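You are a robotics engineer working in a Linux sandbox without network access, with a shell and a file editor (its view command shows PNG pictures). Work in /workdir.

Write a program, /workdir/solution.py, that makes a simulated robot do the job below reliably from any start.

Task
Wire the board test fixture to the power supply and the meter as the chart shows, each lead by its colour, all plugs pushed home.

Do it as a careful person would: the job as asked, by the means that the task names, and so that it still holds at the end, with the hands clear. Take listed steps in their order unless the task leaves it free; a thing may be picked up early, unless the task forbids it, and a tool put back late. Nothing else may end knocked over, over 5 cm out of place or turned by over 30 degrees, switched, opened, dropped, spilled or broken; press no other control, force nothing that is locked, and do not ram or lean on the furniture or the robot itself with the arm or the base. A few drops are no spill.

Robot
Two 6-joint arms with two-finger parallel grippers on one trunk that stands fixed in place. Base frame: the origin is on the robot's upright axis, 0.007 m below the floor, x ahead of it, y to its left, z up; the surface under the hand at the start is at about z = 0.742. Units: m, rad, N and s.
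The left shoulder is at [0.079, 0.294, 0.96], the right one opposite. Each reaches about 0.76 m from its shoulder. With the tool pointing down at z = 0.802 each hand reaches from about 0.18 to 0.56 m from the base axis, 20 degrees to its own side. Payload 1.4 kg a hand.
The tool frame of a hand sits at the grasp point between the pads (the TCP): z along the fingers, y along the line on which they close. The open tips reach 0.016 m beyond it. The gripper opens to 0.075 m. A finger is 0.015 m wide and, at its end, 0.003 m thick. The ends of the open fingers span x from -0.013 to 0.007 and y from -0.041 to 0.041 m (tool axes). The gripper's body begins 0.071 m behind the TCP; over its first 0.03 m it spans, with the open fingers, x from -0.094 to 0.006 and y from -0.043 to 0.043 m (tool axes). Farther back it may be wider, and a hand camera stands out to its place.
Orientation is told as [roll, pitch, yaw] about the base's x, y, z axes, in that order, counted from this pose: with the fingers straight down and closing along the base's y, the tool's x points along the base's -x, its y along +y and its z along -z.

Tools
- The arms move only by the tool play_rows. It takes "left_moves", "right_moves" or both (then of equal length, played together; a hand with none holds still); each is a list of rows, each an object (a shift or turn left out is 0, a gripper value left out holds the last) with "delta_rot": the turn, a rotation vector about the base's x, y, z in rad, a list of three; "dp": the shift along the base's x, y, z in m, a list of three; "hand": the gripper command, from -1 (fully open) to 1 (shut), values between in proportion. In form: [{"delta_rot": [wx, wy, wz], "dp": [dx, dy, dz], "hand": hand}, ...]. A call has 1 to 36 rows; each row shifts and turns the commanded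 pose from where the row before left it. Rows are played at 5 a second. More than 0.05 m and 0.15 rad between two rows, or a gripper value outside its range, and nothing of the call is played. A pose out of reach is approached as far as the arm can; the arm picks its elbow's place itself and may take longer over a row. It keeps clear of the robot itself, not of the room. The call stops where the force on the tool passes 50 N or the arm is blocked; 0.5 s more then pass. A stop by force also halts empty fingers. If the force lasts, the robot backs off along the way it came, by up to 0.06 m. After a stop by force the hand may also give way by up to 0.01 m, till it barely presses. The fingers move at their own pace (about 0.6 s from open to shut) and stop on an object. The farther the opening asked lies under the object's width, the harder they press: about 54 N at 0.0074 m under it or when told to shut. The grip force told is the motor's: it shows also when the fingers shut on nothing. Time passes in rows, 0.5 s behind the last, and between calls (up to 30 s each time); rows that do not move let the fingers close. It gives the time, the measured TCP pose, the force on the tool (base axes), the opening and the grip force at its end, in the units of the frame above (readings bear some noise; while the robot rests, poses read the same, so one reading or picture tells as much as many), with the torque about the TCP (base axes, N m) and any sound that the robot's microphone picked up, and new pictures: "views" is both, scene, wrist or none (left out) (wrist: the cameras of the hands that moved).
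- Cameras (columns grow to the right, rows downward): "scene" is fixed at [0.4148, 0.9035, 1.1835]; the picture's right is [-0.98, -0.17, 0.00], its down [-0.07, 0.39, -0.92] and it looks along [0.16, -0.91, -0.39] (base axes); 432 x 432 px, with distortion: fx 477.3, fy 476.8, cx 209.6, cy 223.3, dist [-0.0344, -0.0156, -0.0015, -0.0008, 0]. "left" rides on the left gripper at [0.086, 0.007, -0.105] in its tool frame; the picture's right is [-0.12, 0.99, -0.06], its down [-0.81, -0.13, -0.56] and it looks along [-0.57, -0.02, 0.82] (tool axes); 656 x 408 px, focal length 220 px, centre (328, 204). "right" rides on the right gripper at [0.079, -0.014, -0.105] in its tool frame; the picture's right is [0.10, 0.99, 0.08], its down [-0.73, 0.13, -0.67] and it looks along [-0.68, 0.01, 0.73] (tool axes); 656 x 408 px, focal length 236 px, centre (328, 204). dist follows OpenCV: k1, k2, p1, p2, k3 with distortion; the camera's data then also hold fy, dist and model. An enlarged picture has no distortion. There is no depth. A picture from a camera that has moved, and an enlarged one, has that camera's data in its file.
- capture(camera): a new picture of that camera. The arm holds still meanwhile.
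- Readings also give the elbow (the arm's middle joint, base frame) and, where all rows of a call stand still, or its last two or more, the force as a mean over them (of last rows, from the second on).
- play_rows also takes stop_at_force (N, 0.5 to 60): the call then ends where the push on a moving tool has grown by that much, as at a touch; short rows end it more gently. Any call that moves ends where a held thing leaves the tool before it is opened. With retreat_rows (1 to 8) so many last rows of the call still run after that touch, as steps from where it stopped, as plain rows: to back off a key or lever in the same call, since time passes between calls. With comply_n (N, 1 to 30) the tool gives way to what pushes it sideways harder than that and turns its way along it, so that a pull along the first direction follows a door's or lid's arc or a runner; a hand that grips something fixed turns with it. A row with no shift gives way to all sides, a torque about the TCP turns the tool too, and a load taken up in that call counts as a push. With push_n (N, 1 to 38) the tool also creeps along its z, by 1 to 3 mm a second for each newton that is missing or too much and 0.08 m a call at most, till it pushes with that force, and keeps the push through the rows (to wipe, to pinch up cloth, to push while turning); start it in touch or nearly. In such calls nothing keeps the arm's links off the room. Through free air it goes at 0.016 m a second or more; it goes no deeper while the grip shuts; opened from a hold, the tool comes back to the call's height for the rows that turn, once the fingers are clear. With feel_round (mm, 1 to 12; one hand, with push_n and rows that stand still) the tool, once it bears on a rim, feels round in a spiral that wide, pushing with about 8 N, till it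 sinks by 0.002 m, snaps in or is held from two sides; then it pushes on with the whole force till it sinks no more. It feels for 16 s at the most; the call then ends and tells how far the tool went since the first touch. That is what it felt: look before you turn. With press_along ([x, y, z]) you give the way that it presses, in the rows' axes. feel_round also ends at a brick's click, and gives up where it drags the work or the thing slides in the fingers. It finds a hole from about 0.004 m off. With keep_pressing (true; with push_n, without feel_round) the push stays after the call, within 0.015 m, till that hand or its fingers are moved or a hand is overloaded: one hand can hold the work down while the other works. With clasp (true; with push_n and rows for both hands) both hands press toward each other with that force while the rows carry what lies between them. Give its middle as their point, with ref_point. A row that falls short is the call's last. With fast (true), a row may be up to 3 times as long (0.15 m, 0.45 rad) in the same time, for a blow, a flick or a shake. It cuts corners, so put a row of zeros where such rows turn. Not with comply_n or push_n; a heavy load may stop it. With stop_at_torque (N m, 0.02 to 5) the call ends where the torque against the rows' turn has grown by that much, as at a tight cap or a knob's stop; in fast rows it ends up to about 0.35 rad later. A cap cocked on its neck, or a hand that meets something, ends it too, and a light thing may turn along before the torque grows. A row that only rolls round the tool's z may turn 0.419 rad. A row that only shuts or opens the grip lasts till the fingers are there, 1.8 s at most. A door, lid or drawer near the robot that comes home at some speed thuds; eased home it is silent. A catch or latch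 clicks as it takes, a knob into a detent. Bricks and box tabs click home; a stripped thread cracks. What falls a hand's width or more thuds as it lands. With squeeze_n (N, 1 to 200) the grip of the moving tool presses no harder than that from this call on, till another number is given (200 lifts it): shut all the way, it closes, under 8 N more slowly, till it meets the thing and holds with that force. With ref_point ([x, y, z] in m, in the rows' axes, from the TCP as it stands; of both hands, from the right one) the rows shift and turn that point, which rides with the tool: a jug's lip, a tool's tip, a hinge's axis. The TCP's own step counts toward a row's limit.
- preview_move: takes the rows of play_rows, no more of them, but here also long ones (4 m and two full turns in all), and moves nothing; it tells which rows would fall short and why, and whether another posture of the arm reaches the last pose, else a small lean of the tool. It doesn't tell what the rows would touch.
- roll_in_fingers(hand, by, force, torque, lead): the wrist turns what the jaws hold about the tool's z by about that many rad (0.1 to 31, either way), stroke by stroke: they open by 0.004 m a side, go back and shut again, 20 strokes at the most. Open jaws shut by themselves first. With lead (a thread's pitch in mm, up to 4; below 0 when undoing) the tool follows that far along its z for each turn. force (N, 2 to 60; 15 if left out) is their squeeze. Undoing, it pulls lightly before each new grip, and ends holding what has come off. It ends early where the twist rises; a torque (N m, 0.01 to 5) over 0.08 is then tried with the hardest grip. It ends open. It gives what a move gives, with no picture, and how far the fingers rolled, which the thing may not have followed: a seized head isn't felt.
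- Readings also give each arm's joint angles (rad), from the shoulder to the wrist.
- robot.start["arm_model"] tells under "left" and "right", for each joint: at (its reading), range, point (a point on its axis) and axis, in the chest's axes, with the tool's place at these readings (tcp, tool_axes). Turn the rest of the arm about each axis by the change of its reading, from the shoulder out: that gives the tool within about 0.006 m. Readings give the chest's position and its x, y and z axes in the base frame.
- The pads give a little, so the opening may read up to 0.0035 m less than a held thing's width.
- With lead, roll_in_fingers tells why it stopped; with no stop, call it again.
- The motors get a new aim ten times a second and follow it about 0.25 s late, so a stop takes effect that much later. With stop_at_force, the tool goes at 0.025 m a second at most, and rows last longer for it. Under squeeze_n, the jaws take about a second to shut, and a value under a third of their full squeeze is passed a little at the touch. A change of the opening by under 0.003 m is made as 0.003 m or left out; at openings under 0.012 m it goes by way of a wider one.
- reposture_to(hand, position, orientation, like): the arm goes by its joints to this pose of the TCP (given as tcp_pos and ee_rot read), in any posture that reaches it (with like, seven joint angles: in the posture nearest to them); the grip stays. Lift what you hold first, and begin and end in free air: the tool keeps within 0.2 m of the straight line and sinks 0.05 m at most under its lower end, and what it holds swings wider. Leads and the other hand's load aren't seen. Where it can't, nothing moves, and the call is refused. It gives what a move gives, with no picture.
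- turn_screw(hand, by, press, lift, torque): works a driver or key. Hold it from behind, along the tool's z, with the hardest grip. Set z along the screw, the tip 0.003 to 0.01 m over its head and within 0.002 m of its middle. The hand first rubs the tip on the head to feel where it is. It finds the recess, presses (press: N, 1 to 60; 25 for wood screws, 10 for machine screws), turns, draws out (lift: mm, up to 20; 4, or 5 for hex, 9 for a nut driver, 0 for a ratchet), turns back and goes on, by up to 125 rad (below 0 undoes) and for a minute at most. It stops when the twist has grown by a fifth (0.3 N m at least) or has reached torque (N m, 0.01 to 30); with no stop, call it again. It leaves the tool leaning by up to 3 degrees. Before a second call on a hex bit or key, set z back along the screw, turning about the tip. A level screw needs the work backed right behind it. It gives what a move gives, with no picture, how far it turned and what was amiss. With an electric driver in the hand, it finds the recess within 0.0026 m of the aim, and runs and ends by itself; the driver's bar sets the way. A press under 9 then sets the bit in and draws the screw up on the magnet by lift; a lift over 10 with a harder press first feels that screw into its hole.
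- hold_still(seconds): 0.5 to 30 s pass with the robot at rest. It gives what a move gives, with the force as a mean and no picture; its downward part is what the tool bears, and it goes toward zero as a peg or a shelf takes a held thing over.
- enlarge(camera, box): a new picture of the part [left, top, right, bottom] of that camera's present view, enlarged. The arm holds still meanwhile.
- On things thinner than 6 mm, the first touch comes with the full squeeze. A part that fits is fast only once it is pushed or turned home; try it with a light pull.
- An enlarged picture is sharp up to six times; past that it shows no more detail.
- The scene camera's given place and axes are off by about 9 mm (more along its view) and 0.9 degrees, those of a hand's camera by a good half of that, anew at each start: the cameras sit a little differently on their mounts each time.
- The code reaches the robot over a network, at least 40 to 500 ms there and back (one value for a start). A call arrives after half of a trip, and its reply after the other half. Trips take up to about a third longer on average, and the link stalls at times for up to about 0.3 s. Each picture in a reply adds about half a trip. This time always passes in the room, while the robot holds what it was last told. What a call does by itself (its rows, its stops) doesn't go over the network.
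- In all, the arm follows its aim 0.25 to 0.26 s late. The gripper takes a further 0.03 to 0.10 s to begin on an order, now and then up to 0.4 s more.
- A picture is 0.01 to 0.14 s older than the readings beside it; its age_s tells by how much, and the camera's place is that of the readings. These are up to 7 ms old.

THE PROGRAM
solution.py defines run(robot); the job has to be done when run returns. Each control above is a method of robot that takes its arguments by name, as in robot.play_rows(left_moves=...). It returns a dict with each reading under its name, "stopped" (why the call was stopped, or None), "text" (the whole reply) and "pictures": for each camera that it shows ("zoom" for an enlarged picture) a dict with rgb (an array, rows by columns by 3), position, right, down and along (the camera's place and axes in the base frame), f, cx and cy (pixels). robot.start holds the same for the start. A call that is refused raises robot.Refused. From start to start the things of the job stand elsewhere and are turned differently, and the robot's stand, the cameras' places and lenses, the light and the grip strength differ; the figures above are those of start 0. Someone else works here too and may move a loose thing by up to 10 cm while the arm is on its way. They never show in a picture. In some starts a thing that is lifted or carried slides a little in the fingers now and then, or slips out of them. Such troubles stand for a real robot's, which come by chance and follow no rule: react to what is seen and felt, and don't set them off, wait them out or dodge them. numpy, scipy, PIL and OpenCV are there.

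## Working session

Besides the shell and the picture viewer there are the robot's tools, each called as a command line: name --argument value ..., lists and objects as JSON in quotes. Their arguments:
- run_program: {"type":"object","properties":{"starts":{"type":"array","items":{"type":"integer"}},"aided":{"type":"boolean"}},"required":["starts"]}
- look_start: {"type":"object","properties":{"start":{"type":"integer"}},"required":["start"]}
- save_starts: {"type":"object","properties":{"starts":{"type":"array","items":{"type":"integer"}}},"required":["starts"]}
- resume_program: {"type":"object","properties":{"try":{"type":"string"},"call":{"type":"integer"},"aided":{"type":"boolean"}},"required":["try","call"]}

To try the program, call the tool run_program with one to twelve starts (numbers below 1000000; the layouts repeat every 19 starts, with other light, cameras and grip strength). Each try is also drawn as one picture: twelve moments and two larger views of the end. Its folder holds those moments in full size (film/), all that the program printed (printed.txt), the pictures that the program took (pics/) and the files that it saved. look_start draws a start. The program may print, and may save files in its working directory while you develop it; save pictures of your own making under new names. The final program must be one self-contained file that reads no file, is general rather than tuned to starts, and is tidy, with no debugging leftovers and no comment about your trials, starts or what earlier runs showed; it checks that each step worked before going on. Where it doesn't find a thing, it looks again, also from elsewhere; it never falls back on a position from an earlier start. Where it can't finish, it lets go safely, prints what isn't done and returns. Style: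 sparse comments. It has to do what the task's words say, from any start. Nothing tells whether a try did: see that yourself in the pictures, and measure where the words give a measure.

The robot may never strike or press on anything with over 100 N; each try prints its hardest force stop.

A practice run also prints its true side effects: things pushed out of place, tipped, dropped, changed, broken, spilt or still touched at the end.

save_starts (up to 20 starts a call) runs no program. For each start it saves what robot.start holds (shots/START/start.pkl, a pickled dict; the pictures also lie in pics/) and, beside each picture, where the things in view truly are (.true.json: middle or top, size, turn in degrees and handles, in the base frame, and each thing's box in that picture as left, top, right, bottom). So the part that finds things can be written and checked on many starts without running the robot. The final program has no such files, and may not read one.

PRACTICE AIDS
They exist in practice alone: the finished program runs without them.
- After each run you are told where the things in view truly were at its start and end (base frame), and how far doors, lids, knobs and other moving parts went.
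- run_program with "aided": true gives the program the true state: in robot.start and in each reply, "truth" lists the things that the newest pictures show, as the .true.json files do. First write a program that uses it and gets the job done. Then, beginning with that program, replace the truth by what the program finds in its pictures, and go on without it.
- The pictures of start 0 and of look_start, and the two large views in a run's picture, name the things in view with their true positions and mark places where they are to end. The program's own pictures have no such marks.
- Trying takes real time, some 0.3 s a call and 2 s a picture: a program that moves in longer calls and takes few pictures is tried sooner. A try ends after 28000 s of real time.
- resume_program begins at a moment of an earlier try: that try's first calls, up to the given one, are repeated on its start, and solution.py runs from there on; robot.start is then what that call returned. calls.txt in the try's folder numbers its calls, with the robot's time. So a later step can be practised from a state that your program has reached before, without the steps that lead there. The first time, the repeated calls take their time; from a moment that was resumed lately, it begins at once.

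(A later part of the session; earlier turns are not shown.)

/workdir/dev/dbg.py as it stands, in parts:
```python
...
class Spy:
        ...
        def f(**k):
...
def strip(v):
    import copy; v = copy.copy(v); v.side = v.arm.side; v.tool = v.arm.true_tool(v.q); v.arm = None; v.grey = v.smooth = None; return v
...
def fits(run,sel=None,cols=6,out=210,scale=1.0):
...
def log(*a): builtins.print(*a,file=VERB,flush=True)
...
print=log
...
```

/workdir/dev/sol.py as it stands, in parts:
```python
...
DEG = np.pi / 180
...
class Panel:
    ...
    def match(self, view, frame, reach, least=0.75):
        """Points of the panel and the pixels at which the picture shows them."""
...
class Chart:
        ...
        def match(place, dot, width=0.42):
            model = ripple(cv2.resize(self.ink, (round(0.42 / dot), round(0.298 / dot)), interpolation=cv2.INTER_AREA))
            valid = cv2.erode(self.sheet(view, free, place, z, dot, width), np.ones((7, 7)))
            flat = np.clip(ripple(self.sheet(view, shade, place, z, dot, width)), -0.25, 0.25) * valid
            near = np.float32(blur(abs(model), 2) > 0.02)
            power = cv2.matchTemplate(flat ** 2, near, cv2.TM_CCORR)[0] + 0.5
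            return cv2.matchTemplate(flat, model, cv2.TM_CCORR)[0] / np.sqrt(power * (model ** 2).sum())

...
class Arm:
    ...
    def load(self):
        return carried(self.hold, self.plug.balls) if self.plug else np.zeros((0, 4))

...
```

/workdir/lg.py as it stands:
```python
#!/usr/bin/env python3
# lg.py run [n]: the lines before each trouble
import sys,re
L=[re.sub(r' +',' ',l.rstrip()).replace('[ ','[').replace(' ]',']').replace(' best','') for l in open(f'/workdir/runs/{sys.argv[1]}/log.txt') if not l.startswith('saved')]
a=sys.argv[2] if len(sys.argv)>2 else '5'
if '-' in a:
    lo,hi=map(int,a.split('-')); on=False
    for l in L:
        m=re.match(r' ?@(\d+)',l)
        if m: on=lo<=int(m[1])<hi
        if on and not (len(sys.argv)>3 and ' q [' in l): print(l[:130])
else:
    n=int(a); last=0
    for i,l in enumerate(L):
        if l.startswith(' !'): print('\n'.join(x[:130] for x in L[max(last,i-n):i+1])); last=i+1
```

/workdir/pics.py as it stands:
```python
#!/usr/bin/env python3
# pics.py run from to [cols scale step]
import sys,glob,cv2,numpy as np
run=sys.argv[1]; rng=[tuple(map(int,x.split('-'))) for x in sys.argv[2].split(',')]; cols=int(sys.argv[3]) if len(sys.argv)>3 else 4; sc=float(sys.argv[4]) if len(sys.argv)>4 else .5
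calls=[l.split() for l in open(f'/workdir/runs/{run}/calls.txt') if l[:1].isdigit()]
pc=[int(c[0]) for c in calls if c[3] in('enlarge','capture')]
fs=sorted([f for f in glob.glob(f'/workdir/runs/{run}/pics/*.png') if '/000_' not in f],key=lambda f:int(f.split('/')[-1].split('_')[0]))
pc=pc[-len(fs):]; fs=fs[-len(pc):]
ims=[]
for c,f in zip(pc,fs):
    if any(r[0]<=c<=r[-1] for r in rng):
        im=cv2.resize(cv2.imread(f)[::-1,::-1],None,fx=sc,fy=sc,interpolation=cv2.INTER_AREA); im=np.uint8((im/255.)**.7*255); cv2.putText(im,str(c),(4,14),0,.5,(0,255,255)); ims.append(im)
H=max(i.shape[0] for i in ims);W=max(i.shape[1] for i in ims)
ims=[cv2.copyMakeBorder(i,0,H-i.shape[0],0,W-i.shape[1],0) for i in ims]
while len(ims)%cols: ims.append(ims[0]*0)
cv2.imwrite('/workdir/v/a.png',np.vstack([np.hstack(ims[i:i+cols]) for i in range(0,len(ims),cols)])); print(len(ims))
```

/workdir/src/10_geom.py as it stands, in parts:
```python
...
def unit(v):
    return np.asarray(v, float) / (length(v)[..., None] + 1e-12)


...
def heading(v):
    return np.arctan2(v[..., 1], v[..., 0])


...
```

View /workdir/v/a.png

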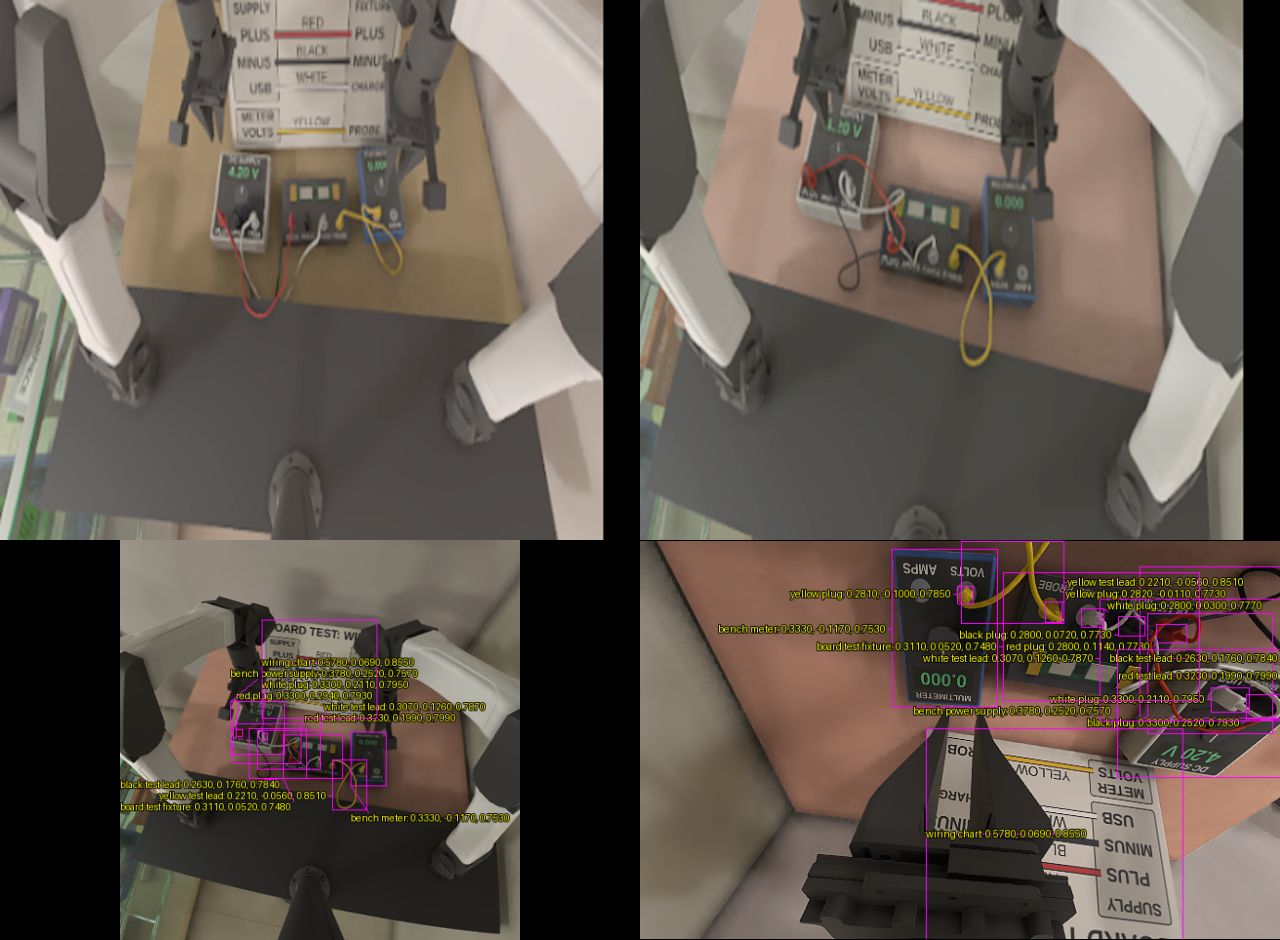

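```bash
cd /workdir; ./lg.py 055_start70 700-1100 | grep -v "^ [0-9]* \(red\|white\|black\|yellow\) d" | cut -c1-100 | head -150
```

```text
@761 t1482 w>sUSB
 socket [-0.1 -0.3] left 2.7
 180 examine white d [-0.2 -0.1 -1.1] [-1.3 0.9 1.3] q [0.8 0.02 0.22]
 socket [1.4 -2.2] left 4.3
 181 examine white d [0. -0.2 -3.1] [-2.2 -1.6 -0.6] q [0.65 0.04 0.61]
 grip 7.7
 hover [0. 0.1 6.2] [0. 0. 0.]
 7 [-0.4 0.1 6.7] [-0.5, 1.2, 5.6]
 12 [-0.5 0.3 7.2] [0.3, -1.2, 9.5]
 17 [-0.1 0.9 8.] [-0.1, -0.9, 14.5]
 21 [-0.2 1.1 8.3] [-0.6, -0.3, 19.8]
 25 [-1.4 2.8 9.5] [1.0, -1.0, 21.9]
 30 [-3.1 4.9 12.5] [-1.5, -1.0, 27.4]
 after [-0.4 -0.2 6.8]
@785 t1529 w>sUSB
 socket [0.3 0.8] left 3.2
 187 examine white d [-0.1 -0.1 -0.6] [-1.7 1.2 1.9] q [0.78 0.11 0.23]
 socket [0.3 -0.7] left 3.3
 188 examine white d [0.1 -0.2 -1.5] [-1.6 -0.1 -1.2] q [0.65 0.44 0.17]
 socket [-0.4 -0.] left 2.7
 189 examine white d [-0. -0. 0.1] [-2.3 -0.2 -0.2] q [0.64 0.66 0.14]
@792 t1542 y>mVOLTS
 socket [-1. 0.3] right 2.9
 190 examine yellow d [-0. -0.1 -1.1] [0.9 -1.7 4.8] q [0.93 0.75 0.25]
 socket [-0.3 0.5] right 4.7
 191 examine yellow d [0.1 -0. -2.2] [0.9 -1.1 -3.5] q [0.67 0.76 0.22]
 grip 9.6
 hover [-0. -0. 12.2] [0. 0. 0.]
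 7 [0.1 -0.4 12.5] [1.7, -0.3, 7.6]
 12 [0.7 -0. 12.6] [0.9, 0.2, 11.5]
 17 [1.6 0.5 14.] [-0.2, -1.1, 16.4]
 21 [2.1 0.6 14.3] [2.6, -0.2, 20.3]
 25 [2.1 0.5 14.5] [-0.4, -0.4, 24.1]
 30 [6.2 -0.9 17.9] [-0.9, -0.3, 27.2]
 after [1.7 -0.2 14.7]
@816 t1588 y>mVOLTS
 socket [-0.8 0.1] right 2.9
 195 examine yellow d [-0. 0. -0.1] [-0.5 -1. 6.] q [0.83 0.48 0.28]
 socket [-0.6 0.3] right 6.0
 196 examine yellow d [0.3 -0. -0.7] [0.7 -1.7 -6.1] q [0.78 0.53 0.18]
 socket [-0.8 0.1] right 2.7
 197 examine yellow d [-0. -0. -0.] [0.5 -1.5 0.6] q [0.84 0.52 0.26]
 socket [1.1 -0.1] right 6.9
 198 examine yellow d [0.1 0. -0.8] [0.3 -1.9 -4.4] q [0.77 0.56 0.27]
 socket [0.2 0.8] right 2.3
 199 examine yellow d [0. -0.1 0.1] [-0. 0.1 -10.1] q [0.87 0.65 0.27]
 socket [-0.1 0.8] right 3.5
 200 examine yellow d [0.1 0.1 0.3] [-0.5 0.6 1.3] q [0.63 0.53 0.36]
 socket [-1.3 0.2] left 3.9
 201 examine white d [-0. 0.1 0.] [2.5 0.2 1.] q [0.75 0.72 0.05]
 socket [0.4 0.3] right 4.6
 202 examine white d [0. 0.2 -1.5] [3. 0.4 -4.] q [0.67 0.41 0.27]
 socket [1.1 -0.1] left 3.2
 203 examine white d [-0.1 0.2 -2.8] [3.5 1.4 4.] q [0.6 0.52 0.35]
 socket [-1.6 0.6] left 3.5
 204 examine black d [0. -0.2 0.3] [-0.1 0.1 -8.7] q [0.52 0.61 0.19]
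 socket [0.9 -0.1] right 3.3
 205 examine black d [0.1 -0.1 -0.3] [-0.5 0.3 0.7] q [0.46 0.88 0.23]
 socket [1.2 -0.6] left 3.3
 206 examine black d [-0. -0. 0.3] [0.2 -0.4 -5.] q [0.58 0.84 0.14]
 socket [0. -1.3] right 3.9
 207 examine black d [-0.1 0. -0.4] [0.5 -0. 2.7] q [0.4 0.67 0.43]
 socket [-0.5 0.8] right 3.6
 208 examine black d [0.1 -0. 0.3] [-1. 0.1 0.4] q [0.37 0. 0.43]
 socket [-1.4 0.5] left 4.3
 209 examine red d [-0. -0.1 -0.2] [0.2 0.2 3.3] q [0.74 0.63 0.22]
 socket [0.2 -0.4] right 4.1
 210 examine red d [-0. 0. -0.1] [0. 0.3 -3.] q [0.54 0.66 0.24]
 socket [0.8 -0.6] left 3.7
 211 examine red d [0. -0. 0.4] [-0.2 0.1 -6.3] q [0.94 0.86 0.16]
 socket [-0.5 0.6] left 2.3
 212 examine white d [-0.1 -0.2 -0.6] [-2.1 0.4 -0.9] q [0.54 0.2 0.32]
 socket [-0.8 0.7] left 4.4
 213 examine white d [0.1 -0.2 -1.5] [-2.1 -0.6 0.5] q [0.71 0.39 0.18]
 socket [-0.9 -0.5] left 3.7
 214 examine white d [0. -0.1 -0.] [-2.4 -0.1 0.1] q [0.67 0.5 0.19]
 socket [0.4 -0.7] left 3.8
 215 examine black d [0.1 -0.1 -0.3] [0. 0.1 2.3] q [0.48 0.13 0.22]
 socket [-0.3 -0.8] left 3.1
 216 examine black d [-0.1 0.1 0.3] [-0.7 -0.2 -8.3] q [0.48 0.46 0.36]
 socket [0.3 -0.4] left 3.9
 217 examine red d [-0. -0. 0.] [0. 0. 2.] q [0.92 0.81 0.13]
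 socket [0.2 -0.2] left 4.2
 218 examine red d [-0.1 -0. -0.4] [0.8 -0.2 1.2] q [0.6 0.85 0.61]
 socket [-0.3 -0.1] left 4.3
 219 examine red d [0.1 -0.1 -0.1] [0.2 0.5 1.] q [0.75 0.72 0.23]
@867 t1676 w>fCHARGE
 socket [-1.1 -0.8] left 3.3
 220 examine white d [0. 0.1 0.1] [2.5 0.3 1.] q [0.71 0.61 0.14]
 socket [-1.5 1.] right 4.2
 221 examine white d [0. 0.2 -2.3] [3.2 -0.7 3.1] q [0.62 0.5 0.24]
 socket [0.1 0.5] left 3.1
 222 examine white d [-0.2 0.1 -0.8] [2.9 1.6 -6.1] q [0.73 0.63 0.06]
 socket [0.3 -0.2] right 3.5
 223 examine yellow d [-0.1 -0.1 -0.1] [0.8 -2.2 2.9] q [0.92 0.76 0.2]
 socket [-0.3 0.5] right 4.5
 224 examine yellow d [0.2 -0. -0.7] [0.8 -2. -4.] q [0.79 0.8 0.18]
 socket [0.4 -0.3] right 2.3
 225 examine yellow d [-0. 0. -0.2] [0.1 0.7 -2.6] q [0.86 0.8 0.48]
 socket [0.5 -0.3] right 3.0
 226 examine yellow d [0.1 -0. -0.] [-0.4 0.6 10.9] q [0.61 0.5 0.44]
 socket [1. 1.1] left 4.1
 227 examine white d [0. 0. 0.2] [2.4 0. 3.] q [0.72 0.77 0.05]
 socket [0.5 -0.6] right 3.8
 228 examine white d [0. 0.2 -1.6] [2.2 0.2 -3.5] q [0.53 0.44 0.54]
 socket [-0.1 -0.7] left 3.3
 229 examine white d [-0.1 0.1 -0.6] [3.2 1.5 0.8] q [0.73 0.44 0.08]
 socket [-1.5 0.1] left 3.1
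 230 examine black d [-0. 0. 0.] [0.3 0.1 4.] q [0.56 0.03 0.18]
 socket [0.3 0.4] right 3.2
 231 examine black d [0.1 -0.1 -0.2] [-0.4 -0. -1.5] q [0.66 0.83 0.36]
 socket [-1.1 -0.4] left 3.4
 232 examine red d [0.1 -0. 0.4] [1. -0.5 14.1] q [0.79 0.62 0.11]
 socket [1. -0.1] right 4.6
 233 examine red d [0.1 -0. 0.2] [-0.5 0.2 -7.] q [0.75 0.44 0.3]
 socket [0.1 -1.8] left 3.6
 234 examine red d [0. -0. 0.7] [0.2 0.2 -12.4] q [0.93 0.85 0.26]
 socket [0.5 -0.8] left 2.0
 235 examine white d [-0.1 -0.2 -1.4] [-1.3 2.4 0.4] q [0.6 0.29 0.17]
 socket [0.6 -0.1] left 3.7
 236 examine white d [0.1 -0.1 -3.6] [-2.1 -2.3 -0.3] q [0.65 0.17 0.5]
 socket [-0.1 -0.4] left 4.3
 237 examine black d [0. -0. -0.2] [0.2 0.5 2.] q [0.6 0.02 0.25]
 socket [1.3 -1.3] left 3.2
 238 examine black d [-0.1 -0. 0.2] [-0. -1.1 -3.5] q [0.42 0.41 0.3]
 socket [-0.5 -0.3] left 3.1
 239 examine black d [0.1 0. -0.2] [-0.3 -0.3 8.1] q [0.63 0.57 0.21]
 socket [0.2 -0.5] left 4.2
 240 examine red d [-0.1 -0.1 -0.3] [0.4 0.3 3.6] q [0.91 0.6 0.21]
 socket [0.8 -0.6] left 4.2
 241 examine red d [0.1 0. -0.1] [-0.2 0.5 1.3] q [0.77 0.77 0.21]
@911 t1760 w>sUSB
 socket [0.6 0.3] left 3.7
 242 examine white d [-0.1 -0.1 -0.9] [-1.9 1.1 0.4] q [0.75 0.09 0.18]
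 socket [0.2 -0.4] left 3.6
 243 examine white d [0.1 -0.1 -1.4] [-1.8 -0.2 -0.4] q [0.74 0.73 0.12]
 socket [0.6 -0.5] left 3.1
 244 examine white d [0. -0. 0.1] [-2. -0.8 1.9] q [0.54 0.53 0.2]
 socket [0.5 0.2] right 2.9
 245 examine yellow d [0. -0. -0.3] [0.1 -1.4 8.] q [0.85 0.46 0.26]
 socket [0.6 0.1] right 5.7
 246 examine yellow d [0.1 0. -0.7] [0.7 -2. -5.9] q [0.76 0.69 0.25]
 socket [0.4 0.1] right 2.5
 247 examine yellow d [0.1 -0.1 -0.] [0.1 0.5 -12.] q [0.87 0.78 0.42]
 socket [-1.2 0.5] right 3.8
 248 examine yellow d [0. -0. 0.7] [-0.1 0.1 -3.3] q [0.66 0.63 0.48]
 socket [-1.6 0.5] left 4.6
 249 examine white d [-0. 0.1 -0.2] [3.4 0.2 3.5] q [0.76 0.71 0.04]
 socket [0.6 -0.1] right 3.8
 250 examine white d [0. 0.3 -1.5] [3.2 0.5 -5.3] q [0.62 0.41 0.21]
```

```bash
cd /workdir; ./lg.py 055_start70 690-761 | grep -v "^ [0-9]* \(red\|white\|black\|yellow\) d" | cut -c1-100 | head -40; cat > /tmp/a.py <<'E'
from dbg import *
fits('055_start70',[180,181,187,188,190,191,195,196,201,202,203,236],6,210)
E
cd dev; python3 - < /tmp/a.py
```

```text
 @694 right rear a11 r1 p[6.6 -0.4 30.6] w 0.0096 cover 14.4
 hindered [-0.6 -1.1 -0.3 -5.9 9.9 -0.3]
 hindered [-0.9 -0.6 -1.1 -5.2 14.6 0.9]
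 socket [0.6 0.4] right 3.5
 socket [1.3 -0.9] left 2.8
 socket [0.3 0.8] right 3.4
 hover [-0.1 0.2 -2.1] [0.0004 0.0005 -0.0003]
 7 [-0. -0.2 5.2] [2.1, 0.4, 2.6]
 12 [0.6 -0.3 8.7] [-0.6, 1.1, 8.3]
 # 719 ['heard: snap']
 17 [1.2 -0.1 12.5] [0.4, 0.8, 11.5]
 socket [0.9 -0.7] right 4.0
 161 examine yellow d [-0. -0.1 -1.4] [0.2 -1.3 -4.6] q [0.84 0.41 0.17]
 socket [0.1 -0.4] right 4.5
 162 examine yellow d [0.1 0.1 -1.7] [0.3 -1.4 -4.4] q [0.78 0.59 0.16]
 socket [0.6 0.1] right 2.6
 163 examine yellow d [0. 0.1 -0.2] [0. 0.8 2.] q [0.87 0.82 0.35]
 socket [-1.4 0.3] right 4.2
 164 examine yellow d [0. -0.1 0.3] [0. -0.3 6.8] q [0.79 0.86 0.33]
 socket [-1.4 -0.] left 4.3
 165 examine white d [-0. 0. -0.1] [2.2 0.6 -2.5] q [0.81 0.76 0.03]
 socket [1. -0.2] right 3.7
 166 examine white d [0.1 0.1 -1.6] [2.1 -0.2 5.4] q [0.6 0.58 0.28]
 socket [0.4 -0.8] left 3.4
 167 examine white d [-0.1 0.1 -0.4] [2.8 1.3 -5.6] q [0.72 0.59 0.04]
 socket [-0.5 0.8] left 3.6
 168 examine black d [0. -0.1 0.4] [-0.1 0.2 -2.1] q [0.47 0.15 0.34]
 socket [0.2 0.6] right 4.0
 169 examine black d [0. -0. 0.4] [0.1 -0.2 -1.2] q [0.42 0.8 0.19]
 socket [1.3 -0.5] left 3.2
 170 examine black d [0.1 0. 0.4] [0.4 -0.1 1.3] q [0.8 0.8 0.12]
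 socket [0.5 -0.] right 2.9
 171 examine black d [-0.1 0. -0.4] [0.4 0.1 5.2] q [0.67 0.64 0.08]
 socket [0.3 0.2] left 3.6
 172 examine red d [0.1 -0.1 0.1] [-0.3 -0. 2.3] q [0.87 0.78 0.24]
 socket [-1.3 -0.2] right 2.8
 173 examine red d [0.1 0. 0.2] [-0.3 -0.3 2.9] q [0.69 0.45 0.43]
 socket [0.6 0.5] left 3.3
 174 examine white d [-0.2 -0.1 -1.3] [-1.4 0.6 -2.1] q [0.83 0.05 0.19]
 socket [0.4 -0.5] left 3.6
```

View /workdir/v/a.png

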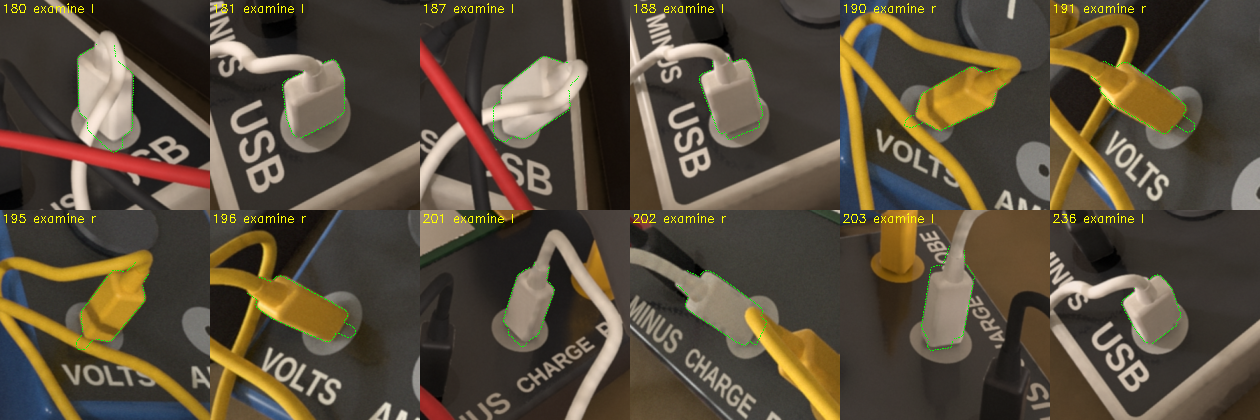

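```bash
cd /workdir; cat > /tmp/a.py <<'E'
from dbg import *
import re
rows=[]
for d in sorted(glob.glob('/workdir/runs/055_*')):
    for l in open(d+'/log.txt'):
        m=re.match(r'\s+(\d+) examine',l)
        if m:
            name,c,s,vs,T0,T,q=pickle.load(open(f'{d}/fit{int(m[1]):03d}.pkl','rb'))
            v=vs[0]; r=unit(v.eye-T0[:3,3])
            rows.append((d[-2:],int(m[1]),c,s,(T-T0)[2,3]*1e3,np.arccos(r[2])/DEG,q[0],v.anchored,heading(r)/DEG))
pickle.dump(rows,open('/tmp/ex.pkl','wb'))
for kind,sel in (('white',lambda r:r[2]=='white'),('black',lambda r:r[2]=='black'),('ry',lambda r:r[2] in('red','yellow'))):
  for lo,hi in ((0,25),(25,33),(33,40),(40,47),(47,90)):
    h=np.array([r[4] for r in rows if sel(r) and lo<=r[5]<hi and r[6]>.45 and r[7]])
    if len(h): print(kind,lo,hi,len(h),np.percentile(h,[5,25,50,75,90,95]).round(1))
print(sum(not r[7] for r in rows),len(rows))
import collections
D=collections.defaultdict(list)
for r in rows:
    if r[6]>.45 and r[7] and r[2]=='white': D[r[0],r[3][1]].append(f'{r[4]:.1f}@{r[5]:.0f}/{r[8]:.0f}')
for k in D: print(k,' '.join(D[k][:9]))
E
cd dev; python3 - < /tmp/a.py
```

```text
white 0 25 12 [0.4 1.1 1.4 2.6 3.2 3.4]
white 25 33 18 [-0.2  0.2  1.   1.4  1.7  1.8]
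white 33 40 52 [-0.1  0.2  0.5  0.9  1.3  1.6]
white 40 47 51 [-0.3  0.   0.1  0.5  0.9  1.6]
white 47 90 3 [-0.   0.1  0.2  0.2  0.2  0.2]
black 0 25 4 [-0.5 -0.4 -0.3  0.1  0.6  0.8]
black 25 33 13 [-0.6 -0.   0.2  0.3  0.9  1.4]
black 33 40 46 [-0.5 -0.3  0.   0.5  1.   2.5]
black 40 47 50 [-0.3 -0.2 -0.   0.1  0.3  0.4]
black 47 90 6 [-0.4 -0.3 -0.2  0.1  0.3  0.4]
ry 0 25 6 [-0.8 -0.3 -0.1  0.1  0.8  1.1]
ry 25 33 13 [-0.2  0.1  0.2  0.3  1.7  2.3]
ry 33 40 99 [-0.7 -0.1  0.2  0.8  2.1  2.8]
ry 40 47 100 [-0.4 -0.1  0.2  0.7  1.9  2.5]
ry 47 90 7 [-0.1  0.1  0.4  0.6  0.8  0.9]
17 526
('57', 'CHARGE') -0.1@44/125 0.9@38/-92 0.2@50/63
('57', 'USB') 0.7@37/121 0.4@36/-121
('58', 'CHARGE') 0.5@38/132 1.3@35/-92 0.6@33/67 0.2@30/140 0.7@39/-100 0.3@35/132 0.8@42/-99 -0.2@29/157 1.1@34/-103
('58', 'USB') 0.1@39/145 1.0@32/-93 0.2@44/55 0.0@42/146 0.8@17/-114 0.1@41/124 0.4@39/-125 -0.0@38/146 2.3@22/-101
('61', 'CHARGE') -0.5@42/135 1.4@35/-97 0.7@39/46
('61', 'USB') 0.1@42/123 0.7@33/-98
('63', 'CHARGE') 0.9@38/144 -0.7@41/-91 1.3@31/54 0.8@41/147 0.1@42/-93 0.8@40/143 -0.0@42/-99
('63', 'USB') 0.0@40/122 1.5@16/-99 0.1@43/59 -0.2@47/121 1.2@23/-93 0.1@32/61
('64', 'CHARGE') 0.4@42/130 0.0@41/-100 0.2@43/136 0.2@39/-96 0.3@46/133 0.1@39/-94 0.2@44/117 -0.3@40/-98
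('64', 'USB') 0.1@41/143 1.4@25/-97 0.1@30/25 0.5@37/-170 0.1@39/146 1.0@32/-97 -0.3@28/22 0.9@36/-175 1.2@37/-95
('65', 'CHARGE') 0.3@43/159 3.0@46/-78 -0.1@40/82
('65', 'USB') -0.0@47/146 1.7@26/-85 -0.2@46/62
('67', 'CHARGE') -0.1@38/129 0.6@45/-102
('67', 'USB') 0.6@46/61 1.6@38/-11 0.5@33/-83 0.6@39/53
('70', 'CHARGE') 0.1@43/131 1.6@47/-82 0.4@44/59 -0.0@40/130 1.5@42/-88 2.8@47/68 -0.1@38/134 2.3@39/-82 0.8@43/55
('70', 'USB') 1.3@35/143 2.2@31/-125 1.1@39/136 3.1@20/-98 0.6@38/133 1.5@31/-87 -0.1@42/51 0.6@35/120 1.5@33/-85
('71', 'CHARGE') 0.5@37/150 0.2@43/-78
('74', 'CHARGE') 0.1@37/140 0.6@37/-87
('74', 'USB') 0.3@37/146 0.8@40/-88
('79', 'CHARGE') 0.4@45/131 0.3@48/-102 0.2@39/54 0.2@44/127 0.5@39/-101
('79', 'USB') 0.0@45/143 1.8@26/-97 0.0@41/58 0.7@36/-177 2.4@20/-88 1.4@25/-98 0.6@19/55 0.5@43/-174 -0.0@43/121
```

```bash
cd /workdir; cat src/45_plug.py; for s in 64 67 71 58; do echo == $s; cat runs/055_start$s/printed.txt | cut -c1-120; done
```

```text
# ---------------------------------------------------------------- plugs

# Thickness, width and length of the body and of the metal, in mm at scale 1.
PLUGS = {"banana": (10.4, 10.4, 26.5, 3.6, 3.6, 13.3), "USB": (8.75, 15.45, 26.8, 4.3, 11.4, 8.45),
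         "CHARGE": (7.8, 12.6, 26.8, 2.6, 8.0, 6.1)}
# How far apart the ends of a lead may be held without a pull, and how far they are apart when it is straight.
LEAD, WHOLE_LEAD = 0.29, 0.5
BULK = np.array(list(itertools.product((-0.3, 0, 0.3), (-0.3, 0, 0.3), np.linspace(-0.9, -0.1, 12))))
MIDDLE = -13 * MM * UP
ENDS = np.outer([-26 * MM, 5 * MM], UP)
# The passes of a fit: how far it looks in mm, and the scatter and the blur in mm of each round of tries.
SEARCH = ((9, ((1.3, 0.8), (1.0, 0.6), (0.6, 0.5), (0.3, 0.3))), (6, ((1.0, 0.4), (0.4, 0.4), (0.15, 0.2))), (2, ()), (2, ()))
ROUND = unit(np.array([d for d in itertools.product(range(-2, 3), repeat=3) if np.abs(d).max() == 2]))


def rounded(low, high, radius):
    corners = np.array(list(itertools.product(*zip(np.add(low, radius), np.subtract(high, radius)))))
    return (corners[:, None] + radius * ROUND).reshape(-1, 3)


def ring(radius, z):
    return rz(np.arange(24) * 15 * DEG)[..., 0] * radius + z * UP


class Plug:
    """One end of a lead. Its frame lies in the body's front face: z toward the tip, y along the width."""

    def __init__(self, colour, socket, scale):
        self.colour, self.socket = colour, socket
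        self.kind = socket[1] if socket[1] in PLUGS else "banana"
        t, w, long, metal_t, metal_w, metal = np.array(PLUGS[self.kind]) * MM * scale
        self.size, self.metal = np.array([t, w, long]), metal
        if self.kind == "banana":
            tip = np.vstack([ring(metal_w / 2, 0), ring(metal_w / 2, metal - 2 * MM), ring(metal_w / 5, metal)])
        else:
            tip = rounded((-metal_t / 2, -metal_w / 2, -MM), (metal_t / 2, metal_w / 2, metal), 0.8 * MM)
        self.parts = [rounded((-t / 2, -w / 2, -long), (t / 2, w / 2, 0), 1.8 * MM),
                      np.vstack([ring(3.25 * MM, -long), ring(2.35 * MM, -long * 1.32)]), tip]
        self.balls = np.array([(0, 0, z, w / 2) for z in np.linspace(-long - 5 * MM, metal - 4 * MM, 5)])
        self.T = self.mate = self.grips = None
        self.tether, self.approaches, self.setbacks = LEAD, [], []
        self.seen = self.standing = self.balked = self.home = False

    def __str__(self):
        return f"{self.colour} lead to {self.socket[0]} {self.socket[1]}"

    def slack(self, T):
        """How much farther than these poses the plug may go from the lead's other end."""
        return self.tether - length(T[..., :3, 3] - self.mate.T[:3, 3])

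    def purity(self, view, T):
        """The share of the body that the view shows in one colour."""
        points = apply(T, BULK * self.size)
        colours = view.sample(view.project(points[view.sees(points)] if view.sees(points).any() else points)[None])[0]
        d = colours - np.median(colours, axis=0)
        return np.mean((length(d - d.mean(axis=1, keepdims=True)) < 0.3) & (abs(d.mean(axis=1)) < 0.45))

    def outline(self, view, T):
        """Visible points of the outline in the plug's frame, their outward normals in the picture, and their parts."""
        points, normals, hulls = [], [], []
        for part in self.parts:
            uv = view.project(apply(T, part))
            order = cv2.convexHull(np.float32(uv), returnPoints=False)[:, 0]
            order = np.r_[order, order[0]]
            sides = np.diff(uv[order], axis=0)
            way = np.r_[0, np.cumsum(length(sides) + 1e-9)]
            marks = np.arange(0, way[-1], 0.6 * MM * view.f / length(T[:3, 3] - view.eye))[:300]
            outward = unit(sides[:, ::-1] * [1, -1])
            points.append(np.array([np.interp(marks, way, x) for x in part[order].T]).T)
            normals.append(outward[np.searchsorted(way, marks, "right") - 1])
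            hulls.append((outward, (outward * uv[order[:-1]]).sum(axis=1)))
        parts = np.repeat(range(3), [len(p) for p in points])
        points, normals = np.vstack(points), np.vstack(normals)
        world = apply(T, points)
        keep = view.shows(world, 3) & ~screened(view.eye, world, view.balls) & (points[:, 2] > self.parts[1][-1, 2] + 0.1 * MM)
        for i, (outward, offset) in enumerate(hulls):
            keep &= (parts == i) | ((view.project(world) @ outward.T - offset).max(axis=1) > 1.5)
        return points[keep], normals[keep], parts[keep]

    def edges(self, view, T, offsets):
        """For each point of the outline: how well the picture shows an edge at each offset, and how the point moves."""
        points, normals, parts = self.outline(view, T)
        if (parts < 2).sum() < 8:
            return np.zeros((0, len(offsets))), np.zeros((0, 8)), parts[:0]
        gain = view.f / ((T[:3, 3] - view.eye) @ view.T[:3, 2])
        uv = view.project(apply(T, points))
        half = max(1.2, 0.22 * MM * gain)
        inner, outer = (view.sample(uv[:, None] + normals[:, None] * (offsets * gain + d)[:, None]) for d in (-half, half))
        own = np.median(view.sample((uv - normals * 2.5 * MM * gain)[None, parts < 2])[0], axis=0)

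        def unlike(a, b, shade):
            d = a - b
            mean = d.mean(axis=-1)
            return np.hypot(length(d - mean[..., None]), shade * mean)

        step = unlike(inner, outer, 0.7)
        near, far = unlike(inner, own, 0.25), unlike(outer, own, 0.25)
        plastic = (np.maximum(far - near, 0) + 0.25 * step) / (1 + (near / 0.5) ** 2)
        strength = np.where(parts[:, None] < 2, plastic, 0.8 * step)
        crest = cv2.dilate(strength, np.ones((1, 2 * int(2 * half / gain / (offsets[1] - offsets[0])) + 1)))
        score = (strength / (crest + 1e-6)) ** 3 * crest ** 2 / (crest ** 2 + 0.07 ** 2)
        moves = [((view.project(apply(T @ nudged(pose(), d), points)) - uv) * normals).sum(axis=1) for d in np.eye(6) * 1e-5]
        return score, np.c_[np.transpose(moves) / (1e-5 * gain), normals], parts

    def fit(self, views, prior, spread, plays=None):
        """The pose that best explains the views, and the share of each part's outline that they show there.

        spread is how far the prior may be off, in the plug's axes; plays is how far each view may be off.
        """
        plays = np.repeat(plays or [0.05 * MM] * len(views), 2)
        spread = np.r_[spread, plays]
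        random, z = np.random.default_rng(0), np.zeros(len(spread))
        pitch = 0.1 * MM
        for reach, rounds in SEARCH:
            reach = reach * MM + abs(z[6:] * plays).max() * 1.5
            offsets = np.arange(-reach, reach, pitch)
            T = prior @ nudged(pose(), (z * spread)[:6])
            scores, moves, parts = zip(*(self.edges(view, T, offsets) for view in views))
            J = np.c_[np.vstack(moves)[:, :6], block_diag(*(m[:, 6:] for m in moves))] * spread
            score, parts = np.vstack(scores), np.concatenate(parts)
            if not len(parts):
                return prior, np.zeros(3)
            zero, rows = J[:, :6] @ z[:6], np.arange(len(J))

            def columns(z):
                return np.clip(np.int32((z @ J.T - zero + reach) / pitch + 0.5), 0, len(offsets) - 1)

            for scatter, width in rounds:
                wide = cv2.GaussianBlur(score, (0, 1), width * MM / pitch) * width / 0.25
                free = random.random((3000, len(z))) < np.linspace(0, 1, 3000)[:, None]
                tries = z + free * random.normal(0, scatter, free.shape)
                z = tries[np.argmax(wide[rows, columns(tries)].sum(axis=1) - 0.7 * (tries ** 2).sum(axis=1))]
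            for width in (0.35 * MM, 0.25 * MM, 0.25 * MM):
                now = J @ z - zero
                best = np.argmax(score * (abs(offsets - now[:, None]) < 2 * width), axis=1)
                weight = score[rows, best] / (1 + ((offsets[best] - now) / (0.6 * width)) ** 2) / (0.3 * MM) ** 2
                z = np.linalg.solve(J.T * weight @ J + np.eye(len(z)), J.T * weight @ (offsets[best] + zero))
        shown = cv2.dilate(score, np.ones((1, 5)))[rows, columns(z)]
        return prior @ nudged(pose(), (z * spread)[:6]), np.bincount(parts, shown, 3) / (np.bincount(parts, minlength=3) + 2)
== 64
@46 t115 w>fCHARGE
  ! 63 white lead to fixture CHARGE: the fingers did not close on the plug
@63 t170 w>fCHARGE
@137 t311 w>sUSB
@204 t433 r>sPLUS
@287 t573 r>sPLUS
  ! 298 red lead to supply PLUS: the other hand can't hold the instrument down
@298 t593 r>sPLUS
@321 t641 r>fPLUS
@398 t787 b>sMINUS
@500 t972 b>fMINUS
@570 t1101 y>fPROBE
@642 t1238 y>mVOLTS
@763 t1459 r>sPLUS
@787 t1502 r>sPLUS
@834 t1581 w>sUSB
@858 t1626 w>sUSB
@907 t1712 b>fMINUS
  ! 960 black lead to fixture MINUS: could not find the plug
@960 t1838 b>fMINUS
  ! 999 black lead to fixture MINUS: the fingers did not close on the cord
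@999 t1929 b>fMINUS
  ! 1088 black lead to fixture MINUS: the lead has caught on something
@1088 t2171 b>fMINUS
  ! 1152 black lead to fixture MINUS: the lead has caught on something
HOME 7 real 4146
== 67
@46 t111 w>fCHARGE
@131 t272 w>sUSB
@191 t375 b>sMINUS
@318 t595 b>fMINUS
@407 t761 y>fPROBE
@502 t916 y>mVOLTS
@579 t1065 r>sPLUS
  ! 580 red lead to supply PLUS: its socket is out of reach
@580 t1067 r>sPLUS
  ! 580 red lead to supply PLUS: its socket is out of reach
@580 t1067 r>sPLUS
  ! 580 red lead to supply PLUS: its socket is out of reach
@580 t1067 r>sPLUS
  ! 580 red lead to supply PLUS: its socket is out of reach
@580 t1067 r>fPLUS
@722 t1316 w>sUSB
@733 t1338 r>sPLUS
  ! 733 red lead to supply PLUS: its socket is out of reach
@733 t1338 r>sPLUS
  ! 733 red lead to supply PLUS: its socket is out of reach
@733 t1338 r>sPLUS
  ! 733 red lead to supply PLUS: its socket is out of reach
@733 t1338 r>sPLUS
  ! 733 red lead to supply PLUS: its socket is out of reach
HOME 6 real 3534
== 71
@45 t96 w>fCHARGE
@142 t302 w>sUSB
  ! 181 white lead to supply USB: no hand can get at the plug
@181 t416 w>sUSB
  ! 244 white lead to supply USB: the fingers did not close on the plug
@244 t596 w>sUSB
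  ! 258 white lead to supply USB: neither the plug nor its cord can be got at
@258 t632 w>sUSB
  ! 289 white lead to supply USB: the fingers did not close on the plug
@289 t723 b>sMINUS
@379 t878 b>fMINUS
@445 t995 y>fPROBE
@556 t1182 y>mVOLTS
@639 t1333 r>sPLUS
@726 t1489 r>fPLUS
@843 t1705 w>sUSB
  ! 873 white lead to supply USB: neither the plug nor its cord can be got at
@873 t1791 w>sUSB
  ! 920 white lead to supply USB: neither the plug nor its cord can be got at
@920 t1923 w>sUSB
  ! 947 white lead to supply USB: neither the plug nor its cord can be got at
@947 t2013 w>sUSB
  ! 1002 white lead to supply USB: neither the plug nor its cord can be got at
HOME 7 real 3641
== 58
@48 t115 w>fCHARGE
@131 t258 w>sUSB
@195 t364 y>fPROBE
@291 t512 y>mVOLTS
@484 t816 y>mVOLTS
  ! 499 yellow lead to meter VOLTS: the other hand can't hold the instrument down
@499 t840 y>mVOLTS
@526 t887 y>mVOLTS
  ! 538 yellow lead to meter VOLTS: the other hand can't hold the instrument down
@538 t909 b>sMINUS
@618 t1042 b>fMINUS
@707 t1197 r>sPLUS
  ! 722 red lead to supply PLUS: the fingers did not close on the plug
@722 t1232 r>sPLUS
@840 t1423 r>fPLUS
@947 t1601 y>mVOLTS
@1006 t1698 y>mVOLTS
@1029 t1738 y>mVOLTS
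@1067 t1807 y>mVOLTS
  ! 1080 yellow lead to meter VOLTS: the fingers did not close on the plug
@1080 t1829 y>mVOLTS
  ! 1103 yellow lead to meter VOLTS: the other hand can't hold the instrument down
@1156 t1954 y>mVOLTS
@1182 t1997 y>mVOLTS
  ! 1197 yellow lead to meter VOLTS: the other hand can't hold the instrument down
@1197 t2024 y>mVOLTS
@1228 t2082 y>mVOLTS
HOME 8 real 4229
```

```bash
cd /workdir; cat > /tmp/b.py <<'E'
import re,glob,pickle,collections,numpy as np
rows={(r[0],r[1]):r for r in pickle.load(open('/tmp/ex.pkl','rb'))}
for d in sorted(glob.glob('/workdir/runs/055_*')):
    H=collections.defaultdict(list); cur=None; last=None; snap=False
    for l in open(d+'/log.txt'):
        m=re.match(r'@(\d+) t\d+ .>(\w+)',l)
        if m: cur=m[2]
        if 'heard: snap' in l: snap=True
        m=re.match(r'    (\d+) \[(.*?)\]',l)
        if m: last=(m[1],m[2].split()[2])
        elif last and not l.strip().startswith('#'):
            H[cur].append(f"[{last[0]}N {last[1]}{'S' if snap else ''}]"); last=None; snap=False
        m=re.match(r'\s+(\d+) examine',l)
        if m:
            r=rows[d[-2:],int(m[1])]
            if r[6]>.45 and r[5]>30: H[r[3][0][0]+r[3][1]].append(round(float(r[4]),1))
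    for k,v in H.items():
        h=[x for x in v if isinstance(x,float)]
        if (h and np.sort(h)[-min(2,len(h))]>0.9) or sum(isinstance(x,str) for x in v)>1: print(d[-2:],k,*v[:26])
E
python3 /tmp/b.py
```

```text
57 fCHARGE [25N 3.3] [25N 2.6] -0.1 0.9 0.2
57 sUSB [17N 4.3S] [21N 2.4] [21N 1.8] [21N 1.6] 0.7 0.4
57 fPLUS [21N 15.9S] [30N 12.9] [30N 11.9] [30N 12.5] 4.0 0.1
57 fPROBE [17N 9.9S] [7N 1.5] 0.6 -0.4 0.5
57 mVOLTS [21N 18.S] [25N 18.8S] 0.2 0.8
58 mVOLTS [21N 15.S] [17N 1.2] [30N 7.5] [30N 17.4] 1.9 3.0 2.3 [30N 18.3] 4.0 1.8 4.3 1.9 2.1 1.8 [25N 17.6S] 2.5 0.9 3.5 1.1 [30N 20.4] 0.6 1.3 -1.4 2.1 [39N 20.1] 5.9
58 sPLUS [21N 15.S] [17N 0.7] 0.1 -0.2 0.1 0.0 -0.4 0.1 0.1
58 fPLUS [25N 14.3S] [17N 15.9S] -0.3 0.4 -0.0 0.8 0.0 1.3 -0.1 0.2 0.4
58 fCHARGE 0.5 1.3 0.6 0.2 0.7 0.3 0.8 1.1
61 fPLUS [17N 14.3S] [12N 15.5S] -0.1 0.5
62 sMINUS [21N 9.5S] [30N 15.7] 1.2 1.0 2.0
63 fMINUS [21N 15.2S] [17N 15.3S] -0.0 -0.1 -0.3 0.5 0.2 0.2 0.8
64 sUSB [12N 8.S] 0.1 0.1 0.5 0.1 1.0 0.9 1.2 [25N 13.3] -0.1 0.4 -0.1 0.1 0.1 0.6 -0.1 0.3
64 sPLUS [12N 9.6S] [21N 14.3] 2.8 2.0 2.8 2.4 2.6 3.0 2.9 3.2 [30N 21.1] -0.1 -0.0 0.1 -0.0 0.0 0.0 0.1 0.2
64 mVOLTS [12N 14.4S] [17N 14.2S] 0.2 0.4 0.1 0.2 0.2 0.7 0.4 0.4
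65 fPROBE [21N 13.7S] [17N 1.6] [25N 8.3] 0.4 0.0
65 fMINUS [21N 14.6S] [21N 11.5S] -0.3 0.5 -0.1
67 sMINUS [17N 9.7S] [17N 1.1] 0.0 -0.5
67 fPLUS [30N 17.8S] 1.2 2.8
70 sUSB [21N 7.8S] 1.3 2.2 1.1 [30N 12.5] 0.6 1.5 -0.1 0.6 1.5 0.0 1.4 0.9 1.4 -0.1 0.5 0.3
70 sMINUS [17N 8.8S] [17N 1.7] 0.3 0.3 -0.3 0.2 0.2 0.3 0.7
70 mVOLTS [21N 14.5S] [17N 12.5S] 1.4 1.7 1.1 2.2 [30N 17.9] 0.1 0.7 0.0 0.8 0.1 0.7 0.3 0.7
70 fCHARGE 0.1 1.6 0.4 -0.0 1.5 2.8 -0.1 2.3 0.8 -0.2 1.6 0.6 0.2 1.5 0.9
71 fPLUS [21N 16.3S] [25N 19.4S] -0.1 0.4
74 fMINUS [25N 14.S] [17N 3.2] [30N 20.9] 3.8 2.1 3.2 1.1 3.0 2.2 0.1 -0.1 -0.0
74 mVOLTS [25N 15.7S] [17N 16.9S] 0.4 1.0 0.1
79 mVOLTS [21N 20.S] [25N 20.8S] 0.2 0.6 0.4 0.6
```

```bash
cd /workdir; cat > /tmp/a.py <<'E'
from dbg import *
for d in sorted(glob.glob('/workdir/runs/055_*')):
    run=d.split('/')[-1]
    ns=sorted(int(f.split('rig')[-1][:-4]) for f in glob.glob(f'{d}/rig*.pkl')); last=None; out=[]
    for n in ns:
        rig,_=pickle.load(open(f'{d}/rig{n}.pkl','rb')); P=rig.bench.panels
        if last is None: first=P
        else:
            for k in P:
                dd=P[k]-last[k]
                if abs(dd).max()>1e-3: out.append(f'{n}:{k[0]}{np.int32(np.round(dd*[1e3,1e3,57.3]))}')
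        last=P
    print(run[-2:],' '.join(out))
E
cd dev; python3 - < /tmp/a.py; cd ..; ./lg.py 055_start67 191-407 x | cut -c1-100
```

```text
57 190:f[1 8 0] 364:s[-2  7  1] 481:s[-3  4  0] 505:f[-2 -8  0] 583:s[ 7 -9  0] 840:f[0 5 1] 1136:s[-2 -3 -1]
58 
61 
62 
63 361:m[-1 -6  5]
64 1191:f[-16  39 -11]
65 
67 352:s[-67  -8   6]
70 
71 
74 
79 
@191 t375 b>sMINUS
 grip 10.4
 @205 left rear a93 r0 p[20.1 -0.2 10.1] w 0.01 cover 13.8
 take 10.4
 @221 right front a142 r90 p[-0.9 -0.3 8.8] w 0.01 cover 8.2
 hindered [0.8 -0.6 -10. -14.1 7.6 -7.]
 hindered [0.5 0.1 -4.6 -6. 5.5 -1.1]
 hindered [0.2 0.3 -4.5 -11.7 13.5 -2.4]
 hindered [1.2 0.9 -5.9 -12.5 16.7 -3.5]
 take 10.0
 @247 left rear a6 r90 p[1.7 0.1 30.] w 0.01 cover 13.5
 dangled [501.3 333.3 1207.9] [0.4598 0.3386 0.736]
 dangled [464.3 302.1 1028.7] [0.4598 0.3386 0.736]
 socket [-0. 0.5] left 4.7
 socket [2.5 0.3] right 2.6
 socket [-0.3 0.2] left 4.2
 hover [0.1 0.1 -2.5] [0.0016 -0.0007 0.0007]
 7 [1.7 2.1 0.3] [1.4, 0.2, 7.9]
 12 [1.6 2.1 0.7] [0.6, -0.3, 12.2]
 17 [1.2 1.9 1.1] [-0.5, -0.6, 14.5]
 after [1.2 1.6 -0.]
 socket [0.1 -0.1] left 4.4
 socket [-0.3 0.9] right 4.0
 socket [-0.3 0.4] left 4.3
 hover [-0.4 -0.3 -1.9] [-0.0008 0.0003 0.001]
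 7 [-0.3 -0.5 3.1] [1.4, -1.1, 2.6]
 12 [-1.1 0.2 7.7] [2.0, -0.2, 6.5]
 17 [-1.3 0.1 10.6] [0.5, 0.9, 11.1]
 # 315 ['heard: snap']
 21 [-1.5 0.3 14.7] [0.5, -0.3, 14.2]
@318 t595 b>fMINUS
 grip 10.0
 @352 left rear a-46 r180 p[-10.8 0.2 27.8] w 0.01 cover 12.4
 take 10.4
 @368 right front a-106 r91 p[-0.9 -0.3 10.2] w 0.0104 cover 8.2
 take 10.0
 @382 left rear a9 r180 p[2.3 0.2 30.2] w 0.01 cover 13.4
 socket [-0.1 0.8] left 3.3
 socket [2.5 -0.9] right 3.2
 socket [-0.3 0.5] left 3.8
 hover [0.5 -0.2 -1.6] [-0.0002 0.0006 0.0007]
 7 [-0.1 -0.6 5.4] [-0.2, -1.3, 1.9]
 12 [-0.9 0.6 9.6] [0.3, -0.8, 8.0]
 17 [-1.1 -0.1 12.] [-0.3, -0.3, 16.0]
 # 404 ['heard: snap']
 21 [-1.2 -0.2 16.7] [1.5, -0.9, 19.1]
```

```bash
cd /workdir; ./pics.py 055_start67 305-352 4 .48; awk '$1>=314 && $1<=352' runs/055_start67/times.txt | sed 's/cpu.*sim [0-9.]* //' | cut -c1-100
```

```text
12
314 play_rows push>sink>press l* 5 [  0  34  35 -14 -26  -3]
315 play_rows push>sink>press l* 5 [  0  42  39 -13 -32  -1]
316 play_rows push>sink>press l* 6 [  2 -10   0   7   1   0]
317 play_rows _run_code>drive_home>grip l 3 [ 3 -9  3 19 -7  0]
318 play_rows drive_home>withdraw>glide l 11 [  0 -29 -19  65  -7   7]
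319 play_rows let_go>withdraw>glide l 8 [  0 -34 -26  52  -3   4]
320 play_rows overlook>face>travel l 8 [-10  19 -14  -1  13   3]
321 enlarge _run_code>find>overlook 
322 play_rows overlook>face>travel l 11 [ -8 -11   2  10  -7   7]
323 enlarge _run_code>find>overlook 
324 play_rows overlook>face>travel l 11 [  1  16 -16  10  -5   5]
325 enlarge _run_code>find>overlook 
326 play_rows overlook>face>travel l 4 [  2 -16  13 -13  11  -7]
327 enlarge _run_code>find>overlook 
328 play_rows overlook>face>travel l 6 [ -2 -10   8   0  12   0]
329 enlarge _run_code>find>overlook 
330 enlarge find>recognise>close_up 
331 play_rows recognise>face>travel l 13 [ -7  11  -3 -11 -10   7]
332 enlarge find>recognise>close_up 
333 play_rows _run_code>grasp>travel l 5 [ -5 -19  19 -11 -10  -9]
334 play_rows _run_code>grasp>glide l 13 [-1  0  0  4 -2 -6]
335 enlarge grasp>look_again>close_up 
336 play_rows _run_code>grasp>glide l 11 [ 1  6  0  3 -1  0]
337 enlarge grasp>look_again>close_up 
338 play_rows grasp>settle>glide l 6 [2 5 0 7 0 1]
339 play_rows grasp>settle>glide l 6 [2 4 2 9 0 0]
340 play_rows grasp>settle>glide l 6 [ 2  6  2 14  0  0]
341 play_rows grasp>settle>glide l 6 [ 2  3 10 12  0  1]
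342 play_rows _run_code>grasp>glide l 5 [0 5 1 5 0 1]
343 play_rows _run_code>grasp>grip l 3 [1 5 0 6 0 2]
344 play_rows lift_off>withdraw>glide l* 7 [-1 -9  0 -4 -3 -1]
345 enlarge lift_off>inspect>close_up 
346 play_rows carry>travel>tow l* 2 [  1   1 -22   9   7 -11]
347 play_rows carry>travel>tow l* 2 [  0  -5 -13   4   5 -10]
348 play_rows carry>travel>tow l* 2 [  4  -4 -14   2   7  -7]
349 play_rows carry>travel>tow l* 2 [ 7 -7 -7 -3  7 -2]
350 play_rows carry>travel>tow l* 3 [  4  -4 -12   7   1  -3]
351 play_rows carry>travel>tow l* 2 [ 8 -7 -7  3  8  1]
352 play_rows carry>travel>tow l* 2 [ 2 -8 -6  0  2 -4]
```

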